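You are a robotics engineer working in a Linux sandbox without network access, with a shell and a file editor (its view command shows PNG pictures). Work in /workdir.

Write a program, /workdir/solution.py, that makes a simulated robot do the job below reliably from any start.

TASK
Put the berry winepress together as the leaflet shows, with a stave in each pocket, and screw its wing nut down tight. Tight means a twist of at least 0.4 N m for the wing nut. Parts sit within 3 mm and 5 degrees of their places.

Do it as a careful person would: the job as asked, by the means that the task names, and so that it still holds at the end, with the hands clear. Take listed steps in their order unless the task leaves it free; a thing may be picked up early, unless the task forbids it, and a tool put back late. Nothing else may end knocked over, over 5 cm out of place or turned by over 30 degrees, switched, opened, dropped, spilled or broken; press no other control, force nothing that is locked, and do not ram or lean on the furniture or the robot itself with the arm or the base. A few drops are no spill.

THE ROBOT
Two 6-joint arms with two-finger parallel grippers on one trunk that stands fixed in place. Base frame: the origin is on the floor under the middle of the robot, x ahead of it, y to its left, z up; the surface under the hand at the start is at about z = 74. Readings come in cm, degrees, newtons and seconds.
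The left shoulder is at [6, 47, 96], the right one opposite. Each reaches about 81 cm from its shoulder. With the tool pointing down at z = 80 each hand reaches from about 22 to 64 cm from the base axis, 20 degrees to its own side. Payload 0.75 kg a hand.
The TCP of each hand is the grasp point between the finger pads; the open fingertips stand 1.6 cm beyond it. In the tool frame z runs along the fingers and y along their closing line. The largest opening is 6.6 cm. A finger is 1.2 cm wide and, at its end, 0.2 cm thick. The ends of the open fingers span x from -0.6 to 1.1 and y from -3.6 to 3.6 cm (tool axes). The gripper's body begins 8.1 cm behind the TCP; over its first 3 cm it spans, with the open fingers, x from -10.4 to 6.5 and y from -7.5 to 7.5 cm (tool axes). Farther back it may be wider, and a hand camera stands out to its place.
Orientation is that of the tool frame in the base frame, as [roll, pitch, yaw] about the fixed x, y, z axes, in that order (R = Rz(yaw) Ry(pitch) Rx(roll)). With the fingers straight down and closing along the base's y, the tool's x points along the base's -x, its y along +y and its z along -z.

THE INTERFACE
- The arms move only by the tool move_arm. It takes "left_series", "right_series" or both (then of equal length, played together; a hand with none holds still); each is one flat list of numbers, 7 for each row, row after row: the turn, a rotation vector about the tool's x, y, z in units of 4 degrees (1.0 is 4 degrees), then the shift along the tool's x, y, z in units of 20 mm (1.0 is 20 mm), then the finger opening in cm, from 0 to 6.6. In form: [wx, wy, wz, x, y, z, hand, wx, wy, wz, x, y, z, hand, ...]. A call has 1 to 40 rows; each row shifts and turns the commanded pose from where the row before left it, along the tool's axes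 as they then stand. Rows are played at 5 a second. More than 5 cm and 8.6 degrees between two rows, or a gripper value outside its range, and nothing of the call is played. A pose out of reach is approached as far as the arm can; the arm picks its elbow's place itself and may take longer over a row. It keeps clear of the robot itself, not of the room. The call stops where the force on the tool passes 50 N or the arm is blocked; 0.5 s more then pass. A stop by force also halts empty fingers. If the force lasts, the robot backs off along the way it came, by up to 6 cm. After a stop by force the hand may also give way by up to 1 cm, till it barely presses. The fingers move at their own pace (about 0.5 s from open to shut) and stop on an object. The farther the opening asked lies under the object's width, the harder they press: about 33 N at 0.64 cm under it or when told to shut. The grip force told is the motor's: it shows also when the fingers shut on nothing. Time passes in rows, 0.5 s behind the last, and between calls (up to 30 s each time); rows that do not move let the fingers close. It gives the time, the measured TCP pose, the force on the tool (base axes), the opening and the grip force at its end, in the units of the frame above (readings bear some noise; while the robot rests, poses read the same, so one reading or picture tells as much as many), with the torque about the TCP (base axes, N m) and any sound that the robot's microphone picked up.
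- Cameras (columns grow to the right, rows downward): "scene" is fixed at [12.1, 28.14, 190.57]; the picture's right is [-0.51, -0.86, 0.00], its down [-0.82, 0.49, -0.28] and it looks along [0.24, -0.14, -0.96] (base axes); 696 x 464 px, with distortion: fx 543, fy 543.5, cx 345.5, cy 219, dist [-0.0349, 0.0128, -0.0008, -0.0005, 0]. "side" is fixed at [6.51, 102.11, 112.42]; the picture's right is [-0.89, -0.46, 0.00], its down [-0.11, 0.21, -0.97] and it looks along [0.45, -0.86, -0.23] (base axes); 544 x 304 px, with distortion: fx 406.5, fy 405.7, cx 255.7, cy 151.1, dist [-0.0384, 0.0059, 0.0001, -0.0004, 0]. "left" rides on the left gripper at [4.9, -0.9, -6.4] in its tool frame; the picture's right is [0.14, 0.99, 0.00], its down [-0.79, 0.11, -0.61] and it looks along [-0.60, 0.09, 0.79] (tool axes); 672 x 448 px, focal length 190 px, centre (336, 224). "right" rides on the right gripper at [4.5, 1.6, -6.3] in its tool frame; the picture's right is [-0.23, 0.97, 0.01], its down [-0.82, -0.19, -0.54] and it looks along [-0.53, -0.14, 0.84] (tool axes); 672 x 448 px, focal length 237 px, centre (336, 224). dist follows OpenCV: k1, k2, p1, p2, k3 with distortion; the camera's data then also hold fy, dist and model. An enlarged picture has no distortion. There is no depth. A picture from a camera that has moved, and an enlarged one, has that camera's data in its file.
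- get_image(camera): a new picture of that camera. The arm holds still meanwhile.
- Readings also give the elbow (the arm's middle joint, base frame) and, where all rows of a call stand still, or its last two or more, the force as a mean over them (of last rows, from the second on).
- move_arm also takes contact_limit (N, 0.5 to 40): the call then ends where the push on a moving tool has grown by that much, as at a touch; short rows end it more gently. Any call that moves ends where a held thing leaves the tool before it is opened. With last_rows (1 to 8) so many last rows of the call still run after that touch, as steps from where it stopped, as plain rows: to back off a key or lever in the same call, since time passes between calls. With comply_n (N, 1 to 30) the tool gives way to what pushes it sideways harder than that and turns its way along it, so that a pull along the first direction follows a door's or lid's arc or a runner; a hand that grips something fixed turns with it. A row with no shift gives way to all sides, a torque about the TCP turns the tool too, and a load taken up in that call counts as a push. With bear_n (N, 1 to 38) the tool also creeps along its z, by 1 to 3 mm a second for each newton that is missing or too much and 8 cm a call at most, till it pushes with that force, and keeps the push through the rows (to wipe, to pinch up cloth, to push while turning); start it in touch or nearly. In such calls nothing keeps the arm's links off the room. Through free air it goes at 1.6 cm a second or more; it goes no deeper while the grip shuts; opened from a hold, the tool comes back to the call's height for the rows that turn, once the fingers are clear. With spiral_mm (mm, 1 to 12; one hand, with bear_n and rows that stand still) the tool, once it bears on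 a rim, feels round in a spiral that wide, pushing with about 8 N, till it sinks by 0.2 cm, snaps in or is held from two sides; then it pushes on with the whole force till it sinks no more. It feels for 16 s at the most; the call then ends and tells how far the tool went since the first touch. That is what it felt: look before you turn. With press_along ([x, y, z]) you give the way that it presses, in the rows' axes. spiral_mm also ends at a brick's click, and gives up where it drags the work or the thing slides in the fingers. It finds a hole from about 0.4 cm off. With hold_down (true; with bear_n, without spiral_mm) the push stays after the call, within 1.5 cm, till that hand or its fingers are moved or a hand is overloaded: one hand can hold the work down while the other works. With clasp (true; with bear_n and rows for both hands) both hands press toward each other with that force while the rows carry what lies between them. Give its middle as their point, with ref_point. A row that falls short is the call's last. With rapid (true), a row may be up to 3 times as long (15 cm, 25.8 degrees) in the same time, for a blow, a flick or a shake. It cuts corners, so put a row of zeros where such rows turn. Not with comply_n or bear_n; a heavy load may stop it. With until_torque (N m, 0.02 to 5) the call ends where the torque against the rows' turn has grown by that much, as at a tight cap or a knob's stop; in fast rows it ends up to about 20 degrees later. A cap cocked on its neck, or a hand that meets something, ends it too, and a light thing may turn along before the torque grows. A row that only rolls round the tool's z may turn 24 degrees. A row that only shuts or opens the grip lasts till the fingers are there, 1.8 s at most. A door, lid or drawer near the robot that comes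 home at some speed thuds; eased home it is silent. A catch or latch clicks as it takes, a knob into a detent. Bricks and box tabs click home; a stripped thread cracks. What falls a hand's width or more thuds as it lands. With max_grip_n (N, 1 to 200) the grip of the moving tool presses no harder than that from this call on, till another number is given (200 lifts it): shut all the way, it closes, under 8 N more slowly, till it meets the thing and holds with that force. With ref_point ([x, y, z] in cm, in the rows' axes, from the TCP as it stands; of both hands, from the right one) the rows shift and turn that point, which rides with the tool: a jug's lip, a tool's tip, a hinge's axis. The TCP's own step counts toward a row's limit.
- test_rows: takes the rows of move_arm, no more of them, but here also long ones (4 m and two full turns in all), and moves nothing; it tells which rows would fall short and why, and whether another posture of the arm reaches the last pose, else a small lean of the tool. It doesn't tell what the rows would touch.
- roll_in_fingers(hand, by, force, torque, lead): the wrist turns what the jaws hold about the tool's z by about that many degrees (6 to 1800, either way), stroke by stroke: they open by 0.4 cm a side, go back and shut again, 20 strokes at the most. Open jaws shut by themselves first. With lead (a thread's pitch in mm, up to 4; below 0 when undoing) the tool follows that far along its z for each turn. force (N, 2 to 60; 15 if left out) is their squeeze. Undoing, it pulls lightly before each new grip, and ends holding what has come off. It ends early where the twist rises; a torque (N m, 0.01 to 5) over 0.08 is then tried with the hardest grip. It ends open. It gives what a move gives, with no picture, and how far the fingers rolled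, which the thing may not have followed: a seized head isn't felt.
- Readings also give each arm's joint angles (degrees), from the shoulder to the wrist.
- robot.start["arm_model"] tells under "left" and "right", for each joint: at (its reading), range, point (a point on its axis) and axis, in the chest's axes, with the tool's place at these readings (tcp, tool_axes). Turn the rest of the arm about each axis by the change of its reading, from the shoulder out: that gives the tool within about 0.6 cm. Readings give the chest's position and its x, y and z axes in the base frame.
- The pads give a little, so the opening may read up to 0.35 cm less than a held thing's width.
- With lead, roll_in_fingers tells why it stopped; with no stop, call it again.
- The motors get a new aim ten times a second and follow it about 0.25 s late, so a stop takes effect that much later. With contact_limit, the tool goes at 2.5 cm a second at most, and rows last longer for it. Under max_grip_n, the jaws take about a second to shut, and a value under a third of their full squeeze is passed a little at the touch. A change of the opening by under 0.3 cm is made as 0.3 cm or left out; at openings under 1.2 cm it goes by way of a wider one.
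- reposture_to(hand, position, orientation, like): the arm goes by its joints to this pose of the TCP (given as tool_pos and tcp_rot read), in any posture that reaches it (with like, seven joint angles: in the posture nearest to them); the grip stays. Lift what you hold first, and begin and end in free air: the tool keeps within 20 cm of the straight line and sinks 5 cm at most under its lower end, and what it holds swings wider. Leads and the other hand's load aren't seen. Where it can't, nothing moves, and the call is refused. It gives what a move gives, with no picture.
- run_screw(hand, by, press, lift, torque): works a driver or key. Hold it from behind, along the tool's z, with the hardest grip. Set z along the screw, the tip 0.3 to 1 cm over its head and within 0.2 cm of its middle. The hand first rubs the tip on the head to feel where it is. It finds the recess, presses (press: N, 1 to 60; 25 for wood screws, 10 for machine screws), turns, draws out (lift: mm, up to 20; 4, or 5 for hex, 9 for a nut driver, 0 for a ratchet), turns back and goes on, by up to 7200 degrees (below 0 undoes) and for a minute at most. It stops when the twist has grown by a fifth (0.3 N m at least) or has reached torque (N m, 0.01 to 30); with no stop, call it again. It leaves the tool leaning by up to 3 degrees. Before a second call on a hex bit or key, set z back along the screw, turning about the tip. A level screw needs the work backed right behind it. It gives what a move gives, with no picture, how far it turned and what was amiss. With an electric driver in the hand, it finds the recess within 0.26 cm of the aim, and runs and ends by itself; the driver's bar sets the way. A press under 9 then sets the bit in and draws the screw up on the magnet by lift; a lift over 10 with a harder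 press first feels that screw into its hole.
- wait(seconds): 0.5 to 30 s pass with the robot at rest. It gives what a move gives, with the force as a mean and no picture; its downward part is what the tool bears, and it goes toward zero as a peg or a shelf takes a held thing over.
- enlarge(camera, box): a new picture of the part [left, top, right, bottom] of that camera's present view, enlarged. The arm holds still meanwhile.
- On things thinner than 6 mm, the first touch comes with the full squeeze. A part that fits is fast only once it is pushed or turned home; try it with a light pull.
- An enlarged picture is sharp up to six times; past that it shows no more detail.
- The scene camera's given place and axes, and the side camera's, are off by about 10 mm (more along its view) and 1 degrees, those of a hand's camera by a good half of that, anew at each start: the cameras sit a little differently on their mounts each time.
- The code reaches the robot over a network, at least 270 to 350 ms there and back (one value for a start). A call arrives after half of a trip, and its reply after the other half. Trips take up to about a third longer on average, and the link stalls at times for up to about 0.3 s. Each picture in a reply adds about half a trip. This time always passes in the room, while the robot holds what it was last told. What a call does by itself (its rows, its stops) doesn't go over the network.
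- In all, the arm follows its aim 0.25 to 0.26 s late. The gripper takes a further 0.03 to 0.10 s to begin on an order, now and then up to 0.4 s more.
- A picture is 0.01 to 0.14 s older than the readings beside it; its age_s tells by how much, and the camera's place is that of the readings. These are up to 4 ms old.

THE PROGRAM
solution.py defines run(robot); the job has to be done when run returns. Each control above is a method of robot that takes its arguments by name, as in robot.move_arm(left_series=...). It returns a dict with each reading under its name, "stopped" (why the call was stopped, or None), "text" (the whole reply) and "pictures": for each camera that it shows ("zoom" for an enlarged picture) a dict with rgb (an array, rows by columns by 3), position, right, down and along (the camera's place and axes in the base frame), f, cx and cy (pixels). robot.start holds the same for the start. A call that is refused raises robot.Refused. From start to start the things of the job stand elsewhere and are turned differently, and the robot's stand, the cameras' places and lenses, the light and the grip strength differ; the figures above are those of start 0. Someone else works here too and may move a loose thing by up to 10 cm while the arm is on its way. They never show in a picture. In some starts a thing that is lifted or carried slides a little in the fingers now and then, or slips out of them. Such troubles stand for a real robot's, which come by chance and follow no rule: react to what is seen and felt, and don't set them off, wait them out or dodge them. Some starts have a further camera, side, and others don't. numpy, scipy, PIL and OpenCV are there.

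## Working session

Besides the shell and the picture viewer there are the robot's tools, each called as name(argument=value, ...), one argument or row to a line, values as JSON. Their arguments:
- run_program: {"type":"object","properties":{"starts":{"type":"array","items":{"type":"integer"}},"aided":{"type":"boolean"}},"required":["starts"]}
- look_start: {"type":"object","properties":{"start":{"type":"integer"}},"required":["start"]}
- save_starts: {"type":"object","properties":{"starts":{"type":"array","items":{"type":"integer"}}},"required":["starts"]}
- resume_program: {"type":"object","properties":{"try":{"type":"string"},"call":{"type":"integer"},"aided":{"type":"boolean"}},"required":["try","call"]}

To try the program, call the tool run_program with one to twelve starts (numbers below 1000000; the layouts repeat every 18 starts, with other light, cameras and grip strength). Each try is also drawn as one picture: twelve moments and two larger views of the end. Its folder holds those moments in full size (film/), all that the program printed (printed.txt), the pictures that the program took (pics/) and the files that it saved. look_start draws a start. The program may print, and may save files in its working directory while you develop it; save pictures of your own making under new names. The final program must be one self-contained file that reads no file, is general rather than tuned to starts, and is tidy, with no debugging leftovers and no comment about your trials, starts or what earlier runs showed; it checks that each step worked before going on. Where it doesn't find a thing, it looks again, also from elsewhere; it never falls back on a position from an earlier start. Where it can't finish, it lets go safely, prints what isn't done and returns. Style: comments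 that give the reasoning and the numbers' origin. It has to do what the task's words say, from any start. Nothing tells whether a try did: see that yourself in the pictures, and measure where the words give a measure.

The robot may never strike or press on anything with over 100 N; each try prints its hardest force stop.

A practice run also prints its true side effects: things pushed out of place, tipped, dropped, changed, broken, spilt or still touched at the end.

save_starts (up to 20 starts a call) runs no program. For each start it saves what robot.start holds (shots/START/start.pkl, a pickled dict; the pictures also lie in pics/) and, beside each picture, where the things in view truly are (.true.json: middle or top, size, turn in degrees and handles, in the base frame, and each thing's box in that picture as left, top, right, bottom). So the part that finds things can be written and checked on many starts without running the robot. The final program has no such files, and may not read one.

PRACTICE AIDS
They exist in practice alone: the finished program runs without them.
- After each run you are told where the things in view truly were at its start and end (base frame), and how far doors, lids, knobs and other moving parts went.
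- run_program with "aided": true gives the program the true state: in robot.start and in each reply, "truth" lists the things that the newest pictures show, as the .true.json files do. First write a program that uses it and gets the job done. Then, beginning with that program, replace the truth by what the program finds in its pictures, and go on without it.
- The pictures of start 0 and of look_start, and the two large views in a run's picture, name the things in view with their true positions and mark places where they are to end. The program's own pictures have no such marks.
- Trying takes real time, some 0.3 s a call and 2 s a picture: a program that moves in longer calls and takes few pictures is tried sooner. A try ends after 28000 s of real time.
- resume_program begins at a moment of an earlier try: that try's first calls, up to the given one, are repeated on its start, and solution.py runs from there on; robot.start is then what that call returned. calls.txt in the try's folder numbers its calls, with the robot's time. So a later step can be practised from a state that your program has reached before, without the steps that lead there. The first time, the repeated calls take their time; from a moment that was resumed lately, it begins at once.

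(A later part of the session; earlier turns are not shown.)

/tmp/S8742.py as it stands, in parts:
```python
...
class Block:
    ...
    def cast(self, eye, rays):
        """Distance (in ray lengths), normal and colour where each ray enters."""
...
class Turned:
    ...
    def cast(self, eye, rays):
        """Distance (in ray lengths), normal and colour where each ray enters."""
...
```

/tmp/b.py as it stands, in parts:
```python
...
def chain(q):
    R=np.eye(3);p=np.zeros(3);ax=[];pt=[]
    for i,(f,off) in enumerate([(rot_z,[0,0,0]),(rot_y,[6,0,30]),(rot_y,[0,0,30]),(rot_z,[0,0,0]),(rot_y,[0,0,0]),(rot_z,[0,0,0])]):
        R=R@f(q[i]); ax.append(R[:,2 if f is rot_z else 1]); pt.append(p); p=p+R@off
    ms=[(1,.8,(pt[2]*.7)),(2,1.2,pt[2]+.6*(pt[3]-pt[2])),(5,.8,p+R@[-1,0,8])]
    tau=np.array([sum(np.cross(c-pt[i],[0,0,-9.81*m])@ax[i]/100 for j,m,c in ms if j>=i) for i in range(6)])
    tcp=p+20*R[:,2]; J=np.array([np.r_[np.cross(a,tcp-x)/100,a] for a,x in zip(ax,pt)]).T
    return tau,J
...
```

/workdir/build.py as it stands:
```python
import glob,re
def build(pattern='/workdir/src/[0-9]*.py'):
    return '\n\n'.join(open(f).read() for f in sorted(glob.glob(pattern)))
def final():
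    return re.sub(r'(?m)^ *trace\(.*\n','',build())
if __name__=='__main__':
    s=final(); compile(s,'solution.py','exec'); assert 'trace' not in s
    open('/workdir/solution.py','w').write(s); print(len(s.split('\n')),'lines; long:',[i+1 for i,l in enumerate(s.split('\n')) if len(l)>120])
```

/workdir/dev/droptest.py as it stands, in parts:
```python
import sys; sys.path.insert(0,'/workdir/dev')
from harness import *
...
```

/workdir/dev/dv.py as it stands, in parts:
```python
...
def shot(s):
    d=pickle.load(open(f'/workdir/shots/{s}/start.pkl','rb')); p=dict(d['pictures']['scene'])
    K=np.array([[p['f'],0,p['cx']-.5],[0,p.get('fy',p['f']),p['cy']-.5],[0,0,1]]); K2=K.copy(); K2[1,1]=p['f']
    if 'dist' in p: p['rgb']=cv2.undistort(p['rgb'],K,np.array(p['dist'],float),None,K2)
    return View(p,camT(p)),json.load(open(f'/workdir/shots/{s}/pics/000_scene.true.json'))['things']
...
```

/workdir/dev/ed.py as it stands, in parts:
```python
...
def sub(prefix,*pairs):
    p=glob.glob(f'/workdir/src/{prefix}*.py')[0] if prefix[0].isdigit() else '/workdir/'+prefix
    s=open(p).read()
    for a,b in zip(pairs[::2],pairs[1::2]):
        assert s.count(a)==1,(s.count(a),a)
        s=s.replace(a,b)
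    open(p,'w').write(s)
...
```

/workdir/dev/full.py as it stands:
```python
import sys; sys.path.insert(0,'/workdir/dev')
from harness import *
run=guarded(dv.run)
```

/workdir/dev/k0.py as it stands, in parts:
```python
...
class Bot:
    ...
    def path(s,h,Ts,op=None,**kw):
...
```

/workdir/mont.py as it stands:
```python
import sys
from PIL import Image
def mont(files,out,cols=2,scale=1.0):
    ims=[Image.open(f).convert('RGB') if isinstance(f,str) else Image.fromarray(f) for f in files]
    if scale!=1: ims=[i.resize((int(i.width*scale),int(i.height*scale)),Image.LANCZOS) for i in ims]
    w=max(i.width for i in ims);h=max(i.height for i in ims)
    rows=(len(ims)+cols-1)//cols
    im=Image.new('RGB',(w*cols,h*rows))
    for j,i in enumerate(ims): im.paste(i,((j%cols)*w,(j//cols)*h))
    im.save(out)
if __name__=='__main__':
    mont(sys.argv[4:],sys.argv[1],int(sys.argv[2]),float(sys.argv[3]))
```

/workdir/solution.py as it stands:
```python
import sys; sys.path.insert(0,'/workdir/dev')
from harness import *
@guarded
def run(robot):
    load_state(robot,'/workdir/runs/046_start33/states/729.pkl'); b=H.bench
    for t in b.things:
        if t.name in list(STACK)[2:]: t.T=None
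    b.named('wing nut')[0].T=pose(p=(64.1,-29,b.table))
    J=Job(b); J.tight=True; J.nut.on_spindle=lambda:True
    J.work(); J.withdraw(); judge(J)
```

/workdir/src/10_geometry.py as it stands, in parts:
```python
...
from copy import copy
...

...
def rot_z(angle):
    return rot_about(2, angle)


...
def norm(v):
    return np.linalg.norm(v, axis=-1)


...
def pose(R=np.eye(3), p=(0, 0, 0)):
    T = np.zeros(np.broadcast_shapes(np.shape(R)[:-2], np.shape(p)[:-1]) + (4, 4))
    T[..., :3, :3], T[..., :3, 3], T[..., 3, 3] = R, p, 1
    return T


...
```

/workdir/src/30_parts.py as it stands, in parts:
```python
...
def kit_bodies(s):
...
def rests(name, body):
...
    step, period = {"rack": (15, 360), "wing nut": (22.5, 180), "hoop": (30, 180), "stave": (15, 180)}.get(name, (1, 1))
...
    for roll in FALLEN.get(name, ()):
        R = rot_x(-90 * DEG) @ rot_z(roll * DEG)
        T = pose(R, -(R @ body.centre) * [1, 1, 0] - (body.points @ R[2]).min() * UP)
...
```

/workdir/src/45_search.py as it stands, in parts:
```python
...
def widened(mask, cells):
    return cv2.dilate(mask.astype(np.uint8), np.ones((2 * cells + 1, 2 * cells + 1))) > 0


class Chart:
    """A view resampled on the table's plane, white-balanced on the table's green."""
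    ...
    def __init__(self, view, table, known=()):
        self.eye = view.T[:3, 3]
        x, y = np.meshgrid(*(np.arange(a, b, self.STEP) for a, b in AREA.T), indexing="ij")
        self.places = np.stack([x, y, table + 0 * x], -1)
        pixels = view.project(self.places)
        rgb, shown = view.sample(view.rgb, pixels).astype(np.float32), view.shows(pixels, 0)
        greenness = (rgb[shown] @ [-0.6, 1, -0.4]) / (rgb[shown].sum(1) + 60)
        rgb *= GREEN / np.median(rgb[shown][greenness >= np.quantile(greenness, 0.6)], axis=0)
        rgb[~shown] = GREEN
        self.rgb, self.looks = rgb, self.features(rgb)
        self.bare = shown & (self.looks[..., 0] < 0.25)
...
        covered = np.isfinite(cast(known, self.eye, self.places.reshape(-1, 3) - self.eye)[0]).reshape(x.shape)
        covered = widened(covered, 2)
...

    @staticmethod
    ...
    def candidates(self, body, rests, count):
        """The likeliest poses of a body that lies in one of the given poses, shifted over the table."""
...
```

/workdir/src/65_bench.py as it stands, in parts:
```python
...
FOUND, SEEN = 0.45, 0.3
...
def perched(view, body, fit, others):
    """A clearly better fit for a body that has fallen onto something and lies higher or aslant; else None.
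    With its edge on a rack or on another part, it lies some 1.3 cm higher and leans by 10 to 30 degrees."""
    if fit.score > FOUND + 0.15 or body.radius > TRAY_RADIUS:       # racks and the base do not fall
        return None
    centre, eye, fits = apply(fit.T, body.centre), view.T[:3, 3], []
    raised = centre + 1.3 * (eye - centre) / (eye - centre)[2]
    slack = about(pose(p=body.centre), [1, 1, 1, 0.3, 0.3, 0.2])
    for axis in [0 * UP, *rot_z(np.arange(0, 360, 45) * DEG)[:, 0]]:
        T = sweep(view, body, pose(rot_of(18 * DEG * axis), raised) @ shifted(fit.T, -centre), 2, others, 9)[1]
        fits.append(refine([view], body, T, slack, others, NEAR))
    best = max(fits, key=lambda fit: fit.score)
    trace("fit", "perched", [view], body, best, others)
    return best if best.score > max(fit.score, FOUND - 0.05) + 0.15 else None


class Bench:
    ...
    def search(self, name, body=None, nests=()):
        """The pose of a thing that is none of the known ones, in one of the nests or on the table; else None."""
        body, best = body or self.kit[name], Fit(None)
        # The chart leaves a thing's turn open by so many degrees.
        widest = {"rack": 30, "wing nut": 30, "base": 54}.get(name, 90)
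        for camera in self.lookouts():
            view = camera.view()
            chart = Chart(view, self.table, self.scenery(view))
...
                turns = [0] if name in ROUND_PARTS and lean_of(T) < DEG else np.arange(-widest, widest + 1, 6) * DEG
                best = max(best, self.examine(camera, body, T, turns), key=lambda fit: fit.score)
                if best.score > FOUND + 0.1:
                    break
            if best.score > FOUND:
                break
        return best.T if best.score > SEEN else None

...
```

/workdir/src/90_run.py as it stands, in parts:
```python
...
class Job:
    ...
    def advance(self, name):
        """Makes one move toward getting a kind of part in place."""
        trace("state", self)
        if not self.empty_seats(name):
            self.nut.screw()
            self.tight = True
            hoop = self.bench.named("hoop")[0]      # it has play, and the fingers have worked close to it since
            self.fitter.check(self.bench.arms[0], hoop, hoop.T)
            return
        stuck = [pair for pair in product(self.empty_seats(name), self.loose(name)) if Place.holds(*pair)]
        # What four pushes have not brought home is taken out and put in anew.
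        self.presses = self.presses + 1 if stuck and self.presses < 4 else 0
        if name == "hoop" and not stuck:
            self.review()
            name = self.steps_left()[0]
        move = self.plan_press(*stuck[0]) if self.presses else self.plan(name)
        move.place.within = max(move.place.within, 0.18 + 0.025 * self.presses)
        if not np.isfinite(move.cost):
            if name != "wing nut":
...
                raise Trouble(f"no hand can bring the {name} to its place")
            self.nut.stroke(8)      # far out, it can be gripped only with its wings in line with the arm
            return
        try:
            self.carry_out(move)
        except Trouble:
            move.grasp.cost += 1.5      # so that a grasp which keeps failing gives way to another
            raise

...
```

View /tmp/a.png

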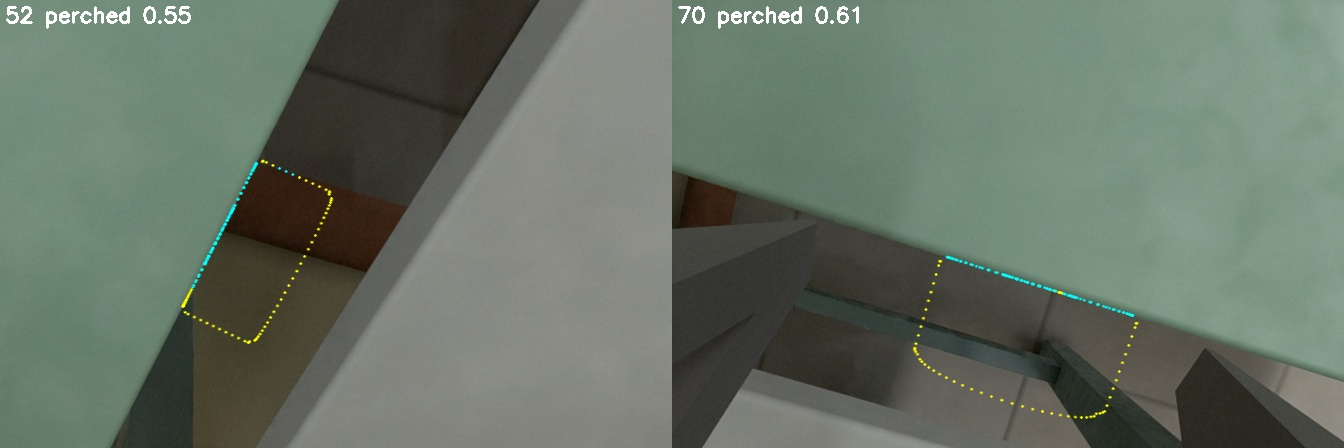

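```bash
cd /workdir && cat dev/ed.py && cat > /tmp/e.py <<'EOF'
import sys; sys.path.insert(0,'/workdir/dev')
from ed import *
sub('45','''        # Known things are painted over with table, so that they neither look like a part nor spoil its likeness.
        covered = np.isfinite(cast(known, self.eye, self.places.reshape(-1, 3) - self.eye)[0]).reshape(x.shape)
        covered = widened(covered, 2)
        self.looks[covered] = 0
        self.top = self.bare | covered      # where there is table
''','''        # The table top is the hull of the green areas that are 3 cm wide or more.
        green = cv2.findNonZero(cv2.morphologyEx(self.bare.astype(np.uint8), cv2.MORPH_OPEN, np.ones((11, 11))))
        top = cv2.fillConvexPoly(np.zeros(x.shape), cv2.convexHull(green), 1) > 0
        # All beyond it and the known things are painted over with table, so that they neither
        # look like a part nor spoil its likeness.
        covered = np.isfinite(cast(known, self.eye, self.places.reshape(-1, 3) - self.eye)[0]).reshape(x.shape)
        covered = widened(covered, 2)
        self.looks[covered | ~top] = 0
        self.top = top & (self.bare | covered)      # where there is table with nothing unknown on it
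''')
sub('30','''    """The ways in which a thing may lie on a table at the origin, turned in steps that a search can tell apart."""
''','''    """The poses in which a thing may lie on a table at the origin, turned in steps that a search
    can tell apart.  They come in lists to be searched one after the other: a round part has
    much the same outline on its side as on its face, and the latter is far likelier."""
''','''    poses = list(pose(rot_z(np.arange(0, period, step) * DEG)))
''','''    upright, fallen = list(pose(rot_z(np.arange(0, period, step) * DEG))), []
''','''        poses += list(pose(rot_z(np.arange(0, 180, 15) * DEG)) @ T)
    return poses
''','''        fallen += list(pose(rot_z(np.arange(0, 180, 15) * DEG)) @ T)
    return [upright, fallen] if fallen and name in ROUND_PARTS else [upright + fallen]
''')
sub('65','''            for T in [*nests, *chart.candidates(body, rests(name, body), 6)]:
''','''            for T in chain(nests, *(chart.candidates(body, poses, 6) for poses in rests(name, body))):
''')
sub('10','from itertools import product','from itertools import chain, product')
sub('90','''            if name != "wing nut":
                raise''','''            if name != "wing nut":
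                move.thing.T = None     # it may have been seen wrongly
                raise''')
EOF
python /tmp/e.py; ls shots | head -50 | tr '\n' ' '; ls dev
```

```text
import glob
def sub(prefix,*pairs):
    p=glob.glob(f'/workdir/src/{prefix}*.py')[0] if prefix[0].isdigit() else '/workdir/'+prefix
    s=open(p).read()
    for a,b in zip(pairs[::2],pairs[1::2]):
        assert s.count(a)==1,(s.count(a),a)
        s=s.replace(a,b)
    open(p,'w').write(s)
def cut(prefix,start,end,new):
    p=glob.glob(f'/workdir/src/{prefix}*.py')[0] if prefix[0].isdigit() else '/workdir/'+prefix
    s=open(p).read(); assert s.count(start)==1,(s.count(start),start)
    i=s.index(start); j=s.index(end,i+1) if end else len(s)
    open(p,'w').write(s[:i]+new+s[j:])
0 1 10 11 12 13 14 15 16 17 18 19 2 20 21 3 36 37 4 5 6 7 8 9 __pycache__
baseT2.pkl
cal1.pkl
cal10.pkl
cal2.pkl
cal4.pkl
droptest.py
dv.py
ed.py
full.py
harness.py
k0.py
m_base.py
m_base2.py
m_cal.py
m_col.py
m_err.py
m_fric.py
m_k.py
m_parts.py
m_parts2.py
m_stave.py
parts.pkl
resume.py
sits.py
states
t_72.py
t_cal.py
t_fits.py
t_leaf.py
t_off.py
t_plan.py
t_refit.py
t_search.py
```

```bash
cd /workdir && cat dev/t_search.py; cat dev/dv.py | head -40
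```

```text
import dv
from dv import *
import time
vals=[]
dv.trace=lambda k,v: vals.append(v)
K=kit_bodies(1.)
K['full']=Body(*K['rack'].solids,*[Block(K['stave'].solids[0].corners+[4*k,0,.8],K['stave'].solids[0].colour) for k in range(-2,3)])
ims=[]; K['leaf']=leaflet_body(1,.25)
for s in list(range(22))+[36,37]:
    v,th=shot(s); t0=time.time(); ch=Chart(v,74.); out=''; im=ch.rgb.clip(0,255).astype(np.uint8).copy()
    for name,n in [('base',1),('full',12),('hoop',4),('pressing plate',1),('drain disc',1),('spacer block',1),('thrust collar',1),('wing nut',8)]:
        vals.clear(); c=ch.candidates(K[name],pose(rot_z(np.arange(n)*np.pi/n if name!='leaf' else np.arange(-36,37,6)*DEG)),6)
        tr=[t for t in th if t['name']==name] if name!='full' else [t for t in th if t['name']=='stave'][2::5]
        for T in c[:1+(name=='full')]:
            p=((T[:2,3]-AREA[0])/ch.STEP).astype(int); cv2.putText(im,name.split()[-1][:2],(p[1],p[0]),0,.6,(0,255,255),1)
        if name in('leaf','base'): out+=' %s %.2f/%.2f'%(c[0][:2,3].round() if c else None,*(vals+[1,1])[:2])
        for t in tr:
            r=[i for i,T in enumerate(c) if norm(T[:2,3]-t['centre'][:2])<5]
            out+=' %s %s'%(name.split()[-1][:3],'%d(%.2f)'%(r[0],vals[r[0]]) if r else '--')
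    print(s,out,'%.1fs'%(time.time()-t0)); ims.append(im)
mont(ims,'/tmp/a.png',4,.85)
import sys; sys.path.insert(0,'/workdir')
import pickle, os
import build
open('/tmp/S%d.py'%os.getpid(),'w').write(build.build()); exec(compile(build.build(),'/tmp/S%d.py'%os.getpid(),'exec'))
from mont import mont
np.set_printoptions(precision=2,suppress=True,linewidth=220)
def camT(c):
    R=np.stack([c['right'],c['down'],c['along']],1); u,_,v=np.linalg.svd(R); return pose(u@v,c['position'])
def draw(view,body,T,others=(),im=None,z=1,txt=None):
    if im is None: im=cv2.resize((255*(view.rgb/255.)**.75).astype(np.uint8),None,fx=z,fy=z,interpolation=cv2.INTER_CUBIC)
    o=Outline(view,body,T,others,1500)
    if len(o):
        g,w=o.offsets(view,2)
        for p,gi,wi in zip(o.pixels,g,w):
            c=(0,255,255) if abs(gi)<1.5 and wi>.3 else (255,255,0)
            cv2.circle(im,tuple(int(round(v)) for v in ((p+.5)*z-.5)*16),12,c,-1,cv2.LINE_AA,4)
    if txt: cv2.putText(im,txt,(5,22),0,.7,(255,255,255),2)
    return im
def render(view,things,step=2):
    px=np.mgrid[0:view.size[1]:step,0:view.size[0]:step][::-1].transpose(1,2,0).astype(float)
    c=cast(things,view.T[:3,3],view.rays(px.reshape(-1,2)))[1]
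    return cv2.resize(np.nan_to_num(c).reshape(px.shape[0],px.shape[1],3).clip(0,255).astype(np.uint8),tuple(view.size),interpolation=0)
def bundle(make,par,free,obs,reaches,sig=0.3,verbose=True):
    """obs: list of dict(view,T,slack,others,s). Solves model params and poses."""
    for reach in reaches:
        n=len(free); Hs=np.eye(n)/sig**2; gs=np.zeros(n); keep=[]; cache={}
        for o in obs:
            s=o.get('s',1)
            if s not in cache:
                cache[s]=(make(par,s),[make({**par,k:par[k]+1e-5},s) for k in free])
            body,alts=cache[s]; v=o['view']; T=o['T']
            ol=Outline(v,body,T,o.get('others',()),3000)
            if len(ol)<12: keep.append(None); continue
            eye=apply(inv(T),v.T[:3,3]); allp=body.edges(eye)[0]
            from scipy.spatial import cKDTree
            idx=cKDTree(allp).query(ol.local)[1]
            gap,worth=ol.offsets(v,reach)
            depth=(apply(T,ol.local)-v.T[:3,3])@v.T[:3,2]; skew=(ol.normals*(ol.pixels-v.middle)).sum(1)
            pull=np.c_[ol.normals*v.f,-skew]/depth[:,None]@v.T[:3,:3].T@T[:3,:3]
            J=np.c_[pull,np.cross(ol.local,pull)]
```

```bash
cd /workdir && cat > dev/t_hull.py <<'EOF'
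import dv
from dv import *
vals=[]
dv.trace=lambda k,v: vals.append(v)
K=kit_bodies(1.); ims=[]
for s in list(range(22))+[36,37]:
    v,th=shot(s); ch=Chart(v,74.); im=ch.rgb.clip(0,255).astype(np.uint8).copy()
    green = cv2.findNonZero(cv2.morphologyEx(ch.bare.astype(np.uint8), cv2.MORPH_OPEN, np.ones((11, 11))))
    cv2.polylines(im,[cv2.convexHull(green)],True,(255,255,0),2); ims.append(im); out=''
    for name in ['base',*LOOSE_PARTS]:
        c=ch.candidates(K[name],rests(name,K[name])[0],6)
        for t in [t for t in th if t['name']==name]:
            r=[i for i,T in enumerate(c) if norm(T[:2,3]-t['centre'][:2])<5]
            out+=' %s'%(r[0] if r else '-')
    print(s,out,end=';')
mont(ims,'/tmp/a.png',4,.6)
EOF
cd dev && python t_hull.py
```

```text
0  - 0 0 - 0 0;1  0 0 0 0 0 0;2  0 0 0 0 0 0;3  0 0 0 0 0 0;4  0 0 1 0 0 0;5  - 0 0 - 0 0;6  - 0 0 0 0 0;7  2 0 0 0 0 0;8  0 0 0 0 0 0;9  - 0 0 0 0 2;10  0 - 0 0 0 0;11  - 0 0 0 0 0;12  0 0 0 0 0 0;13  0 0 0 0 - 0;14  0 0 0 0 0 0;15  - 0 0 0 0 0;16  0 0 0 0 - 0;17  0 0 0 0 0 0;18  0 0 0 0 0 0;19  0 0 0 0 0 0;20  0 0 - 0 0 0;21  0 0 0 0 0 0;36  0 0 0 0 - 0;37  0 0 0 0 0 0;
```

View /tmp/a.png

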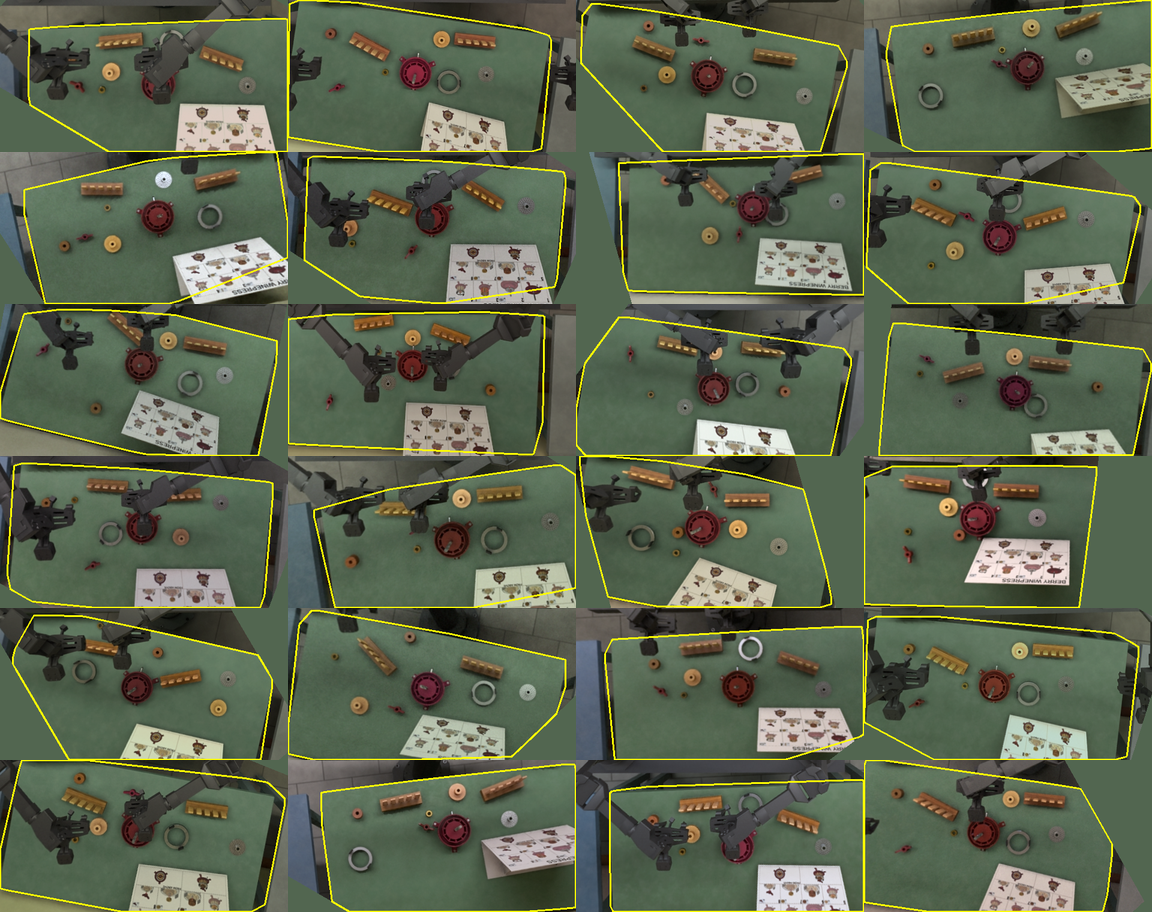

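```bash
cd /workdir && cat > dev/t_hull2.py <<'EOF'
import dv
from dv import *
ims=[]
for s in (1,6,7,9,12,20):
    v,th=shot(s); ch=Chart(v,74.); im=(ch.rgb*1.5).clip(0,255).astype(np.uint8).copy()
    g=cv2.morphologyEx(ch.bare.astype(np.uint8), cv2.MORPH_OPEN, np.ones((11, 11)))
    cv2.drawContours(im,cv2.findContours(g,cv2.RETR_LIST,cv2.CHAIN_APPROX_NONE)[0],-1,(255,0,255),1)
    cv2.polylines(im,[cv2.convexHull(cv2.findNonZero(g))],True,(255,255,0),1); ims.append(im)
mont(ims,'/tmp/a.png',3,.9)
EOF
cd dev && python t_hull2.py
```

```text
(no output)
```

View /tmp/a.png

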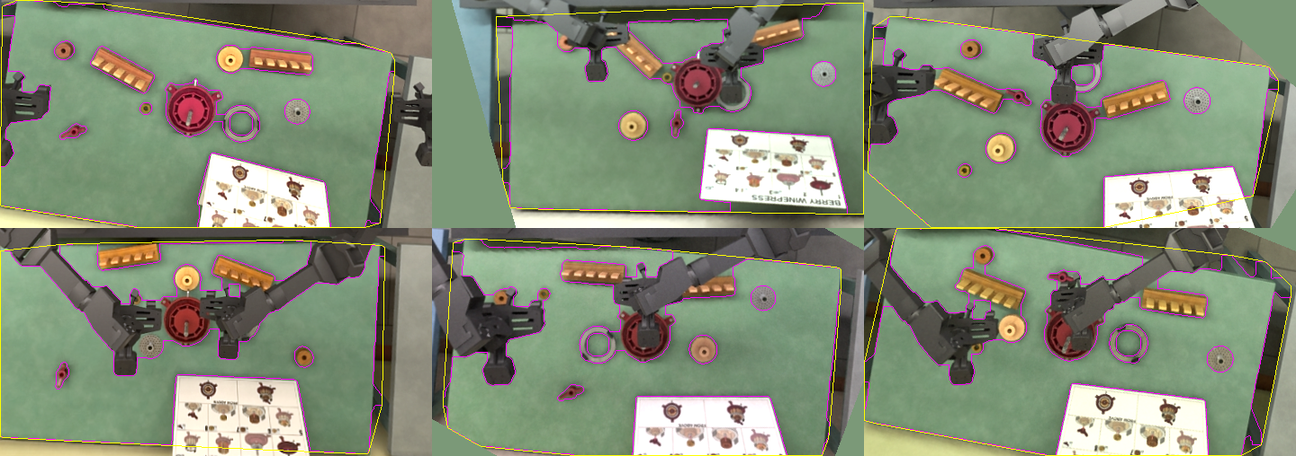

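```bash
cd /workdir && cat > /tmp/e.py <<'EOF'
import sys; sys.path.insert(0,'/workdir/dev')
from ed import *
sub('45','''        # The table top is the hull of the green areas that are 3 cm wide or more.
        green = cv2.findNonZero(cv2.morphologyEx(self.bare.astype(np.uint8), cv2.MORPH_OPEN, np.ones((11, 11))))
        top = cv2.fillConvexPoly(np.zeros(x.shape), cv2.convexHull(green), 1) > 0
''','''        # The table top is the hull of the green areas over 3 cm wide; its legs are less than half as bright.
        lit = cv2.morphologyEx(np.uint8(self.bare & (rgb[..., 1] > 0.55 * GREEN[1])), cv2.MORPH_OPEN, np.ones((11, 11)))
        top = cv2.fillConvexPoly(np.zeros(x.shape), cv2.convexHull(cv2.findNonZero(lit)), 1) > 0
''')
EOF
python /tmp/e.py; cd dev; sed -i 's/cv2.morphologyEx(ch.bare.astype(np.uint8)/cv2.morphologyEx(np.uint8(ch.bare\&(ch.rgb[...,1]>.55*GREEN[1]))/' t_hull.py; python t_hull.py
```

```text
0  5 0 0 - 0 0;1  0 0 0 0 0 0;2  0 0 0 0 0 0;3  0 0 0 0 0 0;4  0 0 1 0 0 0;5  - 0 0 - 0 0;6  - 0 0 0 0 0;7  0 0 0 0 0 0;8  0 0 0 0 0 0;9  - 0 0 0 0 0;10  0 - 0 0 0 0;11  - 0 0 0 0 0;12  0 0 0 0 0 0;13  0 0 0 0 - 0;14  0 0 0 0 0 0;15  - 0 0 0 0 0;16  0 0 0 0 - 0;17  0 0 0 0 0 0;18  0 0 0 0 0 0;19  0 0 0 0 0 0;20  0 0 - 0 0 0;21  0 0 0 0 0 0;36  0 0 0 0 - 0;37  0 0 0 0 0 0;
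```

View /tmp/a.png

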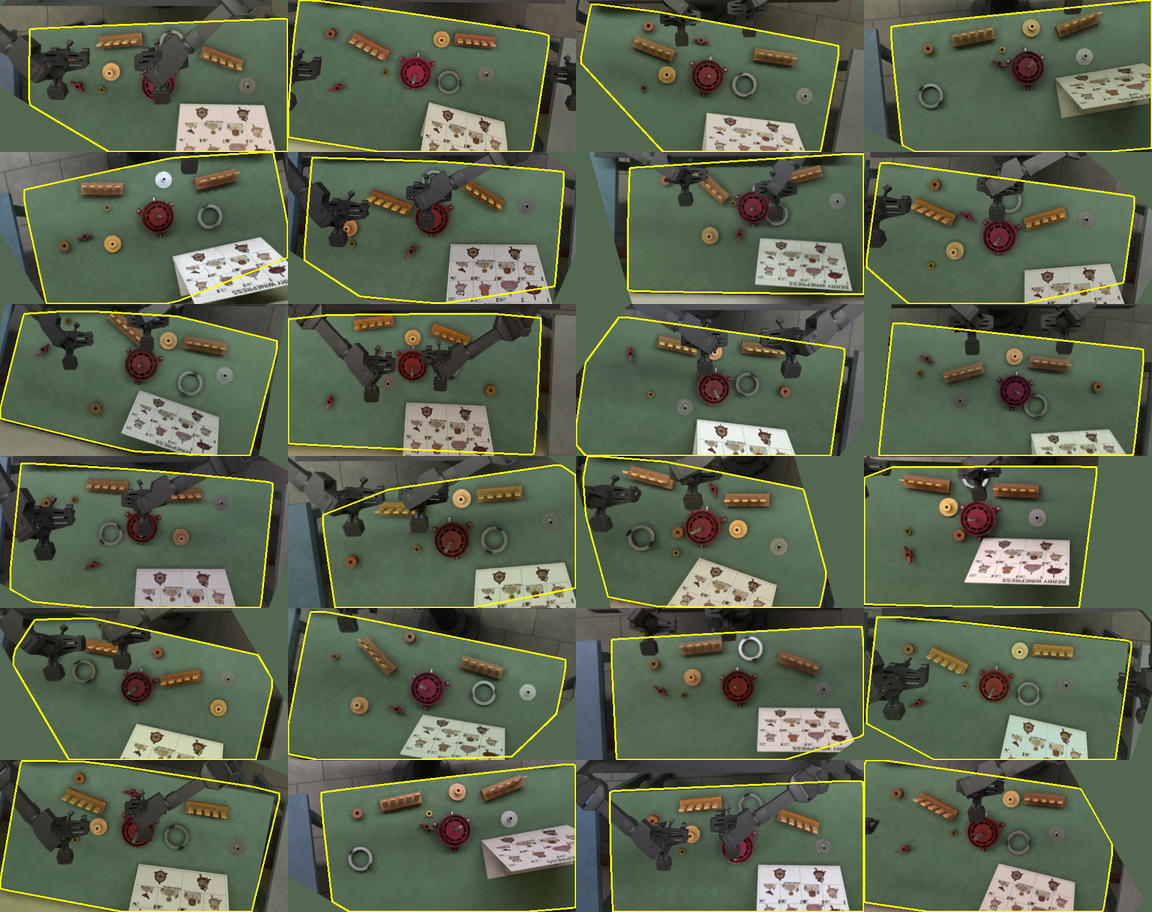

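resume_program(
  try="046_start33",
  call=729,
  aided=true,
)

```text
start 33: the program ran to its end; ended at 2067 s after 247 calls; force stops 0; side effects: none; picture: runs/048_start33/film.png
truly, at the start (base frame, cm): stave middle [34.5, 15.9, 78.5], turned -91.0 degrees; stave middle [34.3, 11.7, 78.5], turned -90.0 degrees; stave middle [34.2, 7.5, 78.5], turned 88.0 degrees; stave middle [34.0, 3.3, 78.5], turned 88.0 degrees; stave middle [33.8, -0.9, 78.5], turned 88.0 degrees; stave middle [31.9, -27.6, 78.5], turned -98.0 degrees; stave middle [31.3, -31.8, 78.5], turned 82.0 degrees; stave middle [30.7, -36.0, 78.5], turned 82.0 degrees; stave middle [30.2, -40.1, 78.5], turned 82.0 degrees; stave middle [29.6, -44.3, 78.5], turned 82.0 degrees; drain disc middle [47.7, 17.6, 74.4], turned 43.0 degrees; pressing plate middle [42.2, -25.9, 75.4], turned 179.0 degrees; spacer block middle [56.0, -20.3, 74.8], turned -4.0 degrees; thrust collar middle [54.2, -46.0, 74.1], turned -56.0 degrees; hoop middle [27.1, -12.7, 75.4], turned -24.0 degrees; wing nut middle [65.3, -45.4, 75.3], turned 20.0 degrees
truly, at the end (base frame, cm): stave middle [50.9, -6.5, 81.3], turned -38.0 degrees; stave middle [52.6, -12.5, 81.3], turned -110.0 degrees; stave middle [44.5, -14.9, 81.3], turned -38.0 degrees; stave middle [44.8, -6.3, 81.3], turned 34.0 degrees; stave middle [42.6, -12.1, 81.3], turned 106.0 degrees; stave middle [47.5, -15.9, 81.3], turned -2.0 degrees; stave middle [42.8, -8.9, 81.3], turned -109.0 degrees; stave middle [50.7, -15.0, 81.3], turned -145.0 degrees; stave middle [47.9, -5.4, 81.3], turned 178.0 degrees; stave middle [52.8, -9.2, 81.3], turned -74.0 degrees; drain disc middle [47.7, -10.7, 80.3], turned 86.0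 degrees; pressing plate middle [47.8, -10.6, 83.2], turned -175.0 degrees; spacer block middle [53.3, -17.3, 74.8], turned -151.0 degrees; thrust collar middle [59.7, -30.7, 75.2], turned 110.0 degrees; hoop middle [47.5, -10.6, 86.1], turned -92.0 degrees; wing nut middle [64.1, -28.7, 75.0], turned -7.0 degrees
A step did not work: the spacer block was no longer in its place.
A step did not work: no hand can bring the spacer block to its place.
A step did not work: no hand can bring the spacer block to its place.
A step did not work: no hand can bring the spacer block to its place.
A step did not work: no hand can bring the spacer block to its place.
A step did not work: no hand can bring the spacer block to its place.
A step did not work: no hand can bring the spacer block to its place.
A step did not work: no hand can bring the spacer block to its place.
```

```bash
cd /workdir && grep -E '^\[' runs/048_start33/trace.txt | grep -E "spacer" | grep -E "(block 0\.[3-9])|TROUBLE|PLAN" | head -16 | cut -c1-150
```

```text
[773]   fit 36 perched spacer block 0.31 143 [ 58.13 -30.14  76.34] yaw -76.0 lean 84.1 sd [0.16 0.8  0.19]
[776]   fit 42 perched spacer block 0.47 45 [57.5  -9.98 76.72] yaw 93.0 lean 108.0 sd [0.09 0.98 0.12]
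[782]   fit 48 perched spacer block 0.40 50 [46.65 -9.45 85.77] yaw -1.9 lean 17.6 sd [0.43 0.35 0.79]
[823]   fit 116 perched spacer block 0.30 119 [ 61.19 -29.63  76.46] yaw 179.8 lean 88.3 sd [0.37 0.41 0.15]
[895]   fit 184 perched spacer block 0.70 27 [ 56.38 -23.4   73.75] yaw 0.3 lean 23.5 sd [0.39 0.57 0.99]
[930] PLAN spacer block 0 3.4 right (0, 48, 0, 5.5, 0) 
[940]   fit 197 examine spacer block 0.98 56 [ 53.48 -17.71  73.13] yaw 0.0 lean 0.1 sd [0.55 0.15 1.39]
[940] TROUBLE the spacer block was no longer in its place
[942] PLAN spacer block 0 inf left (0, 0, 0, 5.5, 0) 
[942] TROUBLE no hand can bring the spacer block to its place
[947]   fit 200 examine spacer block 0.98 56 [ 53.49 -17.71  73.12] yaw 0.0 lean 0.1 sd [0.56 0.15 1.4 ]
[947] PLAN spacer block 0 inf left (0, 0, 0, 5.5, 0) 
[947] TROUBLE no hand can bring the spacer block to its place
[952]   fit 203 examine spacer block 0.98 56 [ 53.49 -17.71  73.11] yaw 0.0 lean 0.1 sd [0.54 0.14 1.36]
[952] PLAN spacer block 0 inf left (0, 0, 0, 5.5, 0) 
[952] TROUBLE no hand can bring the spacer block to its place
```

```bash
cd /workdir && cat > /tmp/e.py <<'EOF'
import sys; sys.path.insert(0,'/workdir/dev')
from ed import *
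sub('65','''    return best if best.score > max(fit.score, FOUND - 0.05) + 0.15 else None
''','''    # With so much freedom, a body that is mostly hidden can be made to fit nearly anything.
    return best if best.score > max(fit.score, FOUND - 0.05) + 0.15 and best.count > 80 else None
''')
EOF
python /tmp/e.py; cp dev/full.py solution.py; grep -n "best.count" src/65_bench.py; df -h . | tail -1
```

```text
33:    return best if best.score > max(fit.score, FOUND - 0.05) + 0.15 and best.count > 80 else None
/dev/vda        252G   22G   60G  27% /
```

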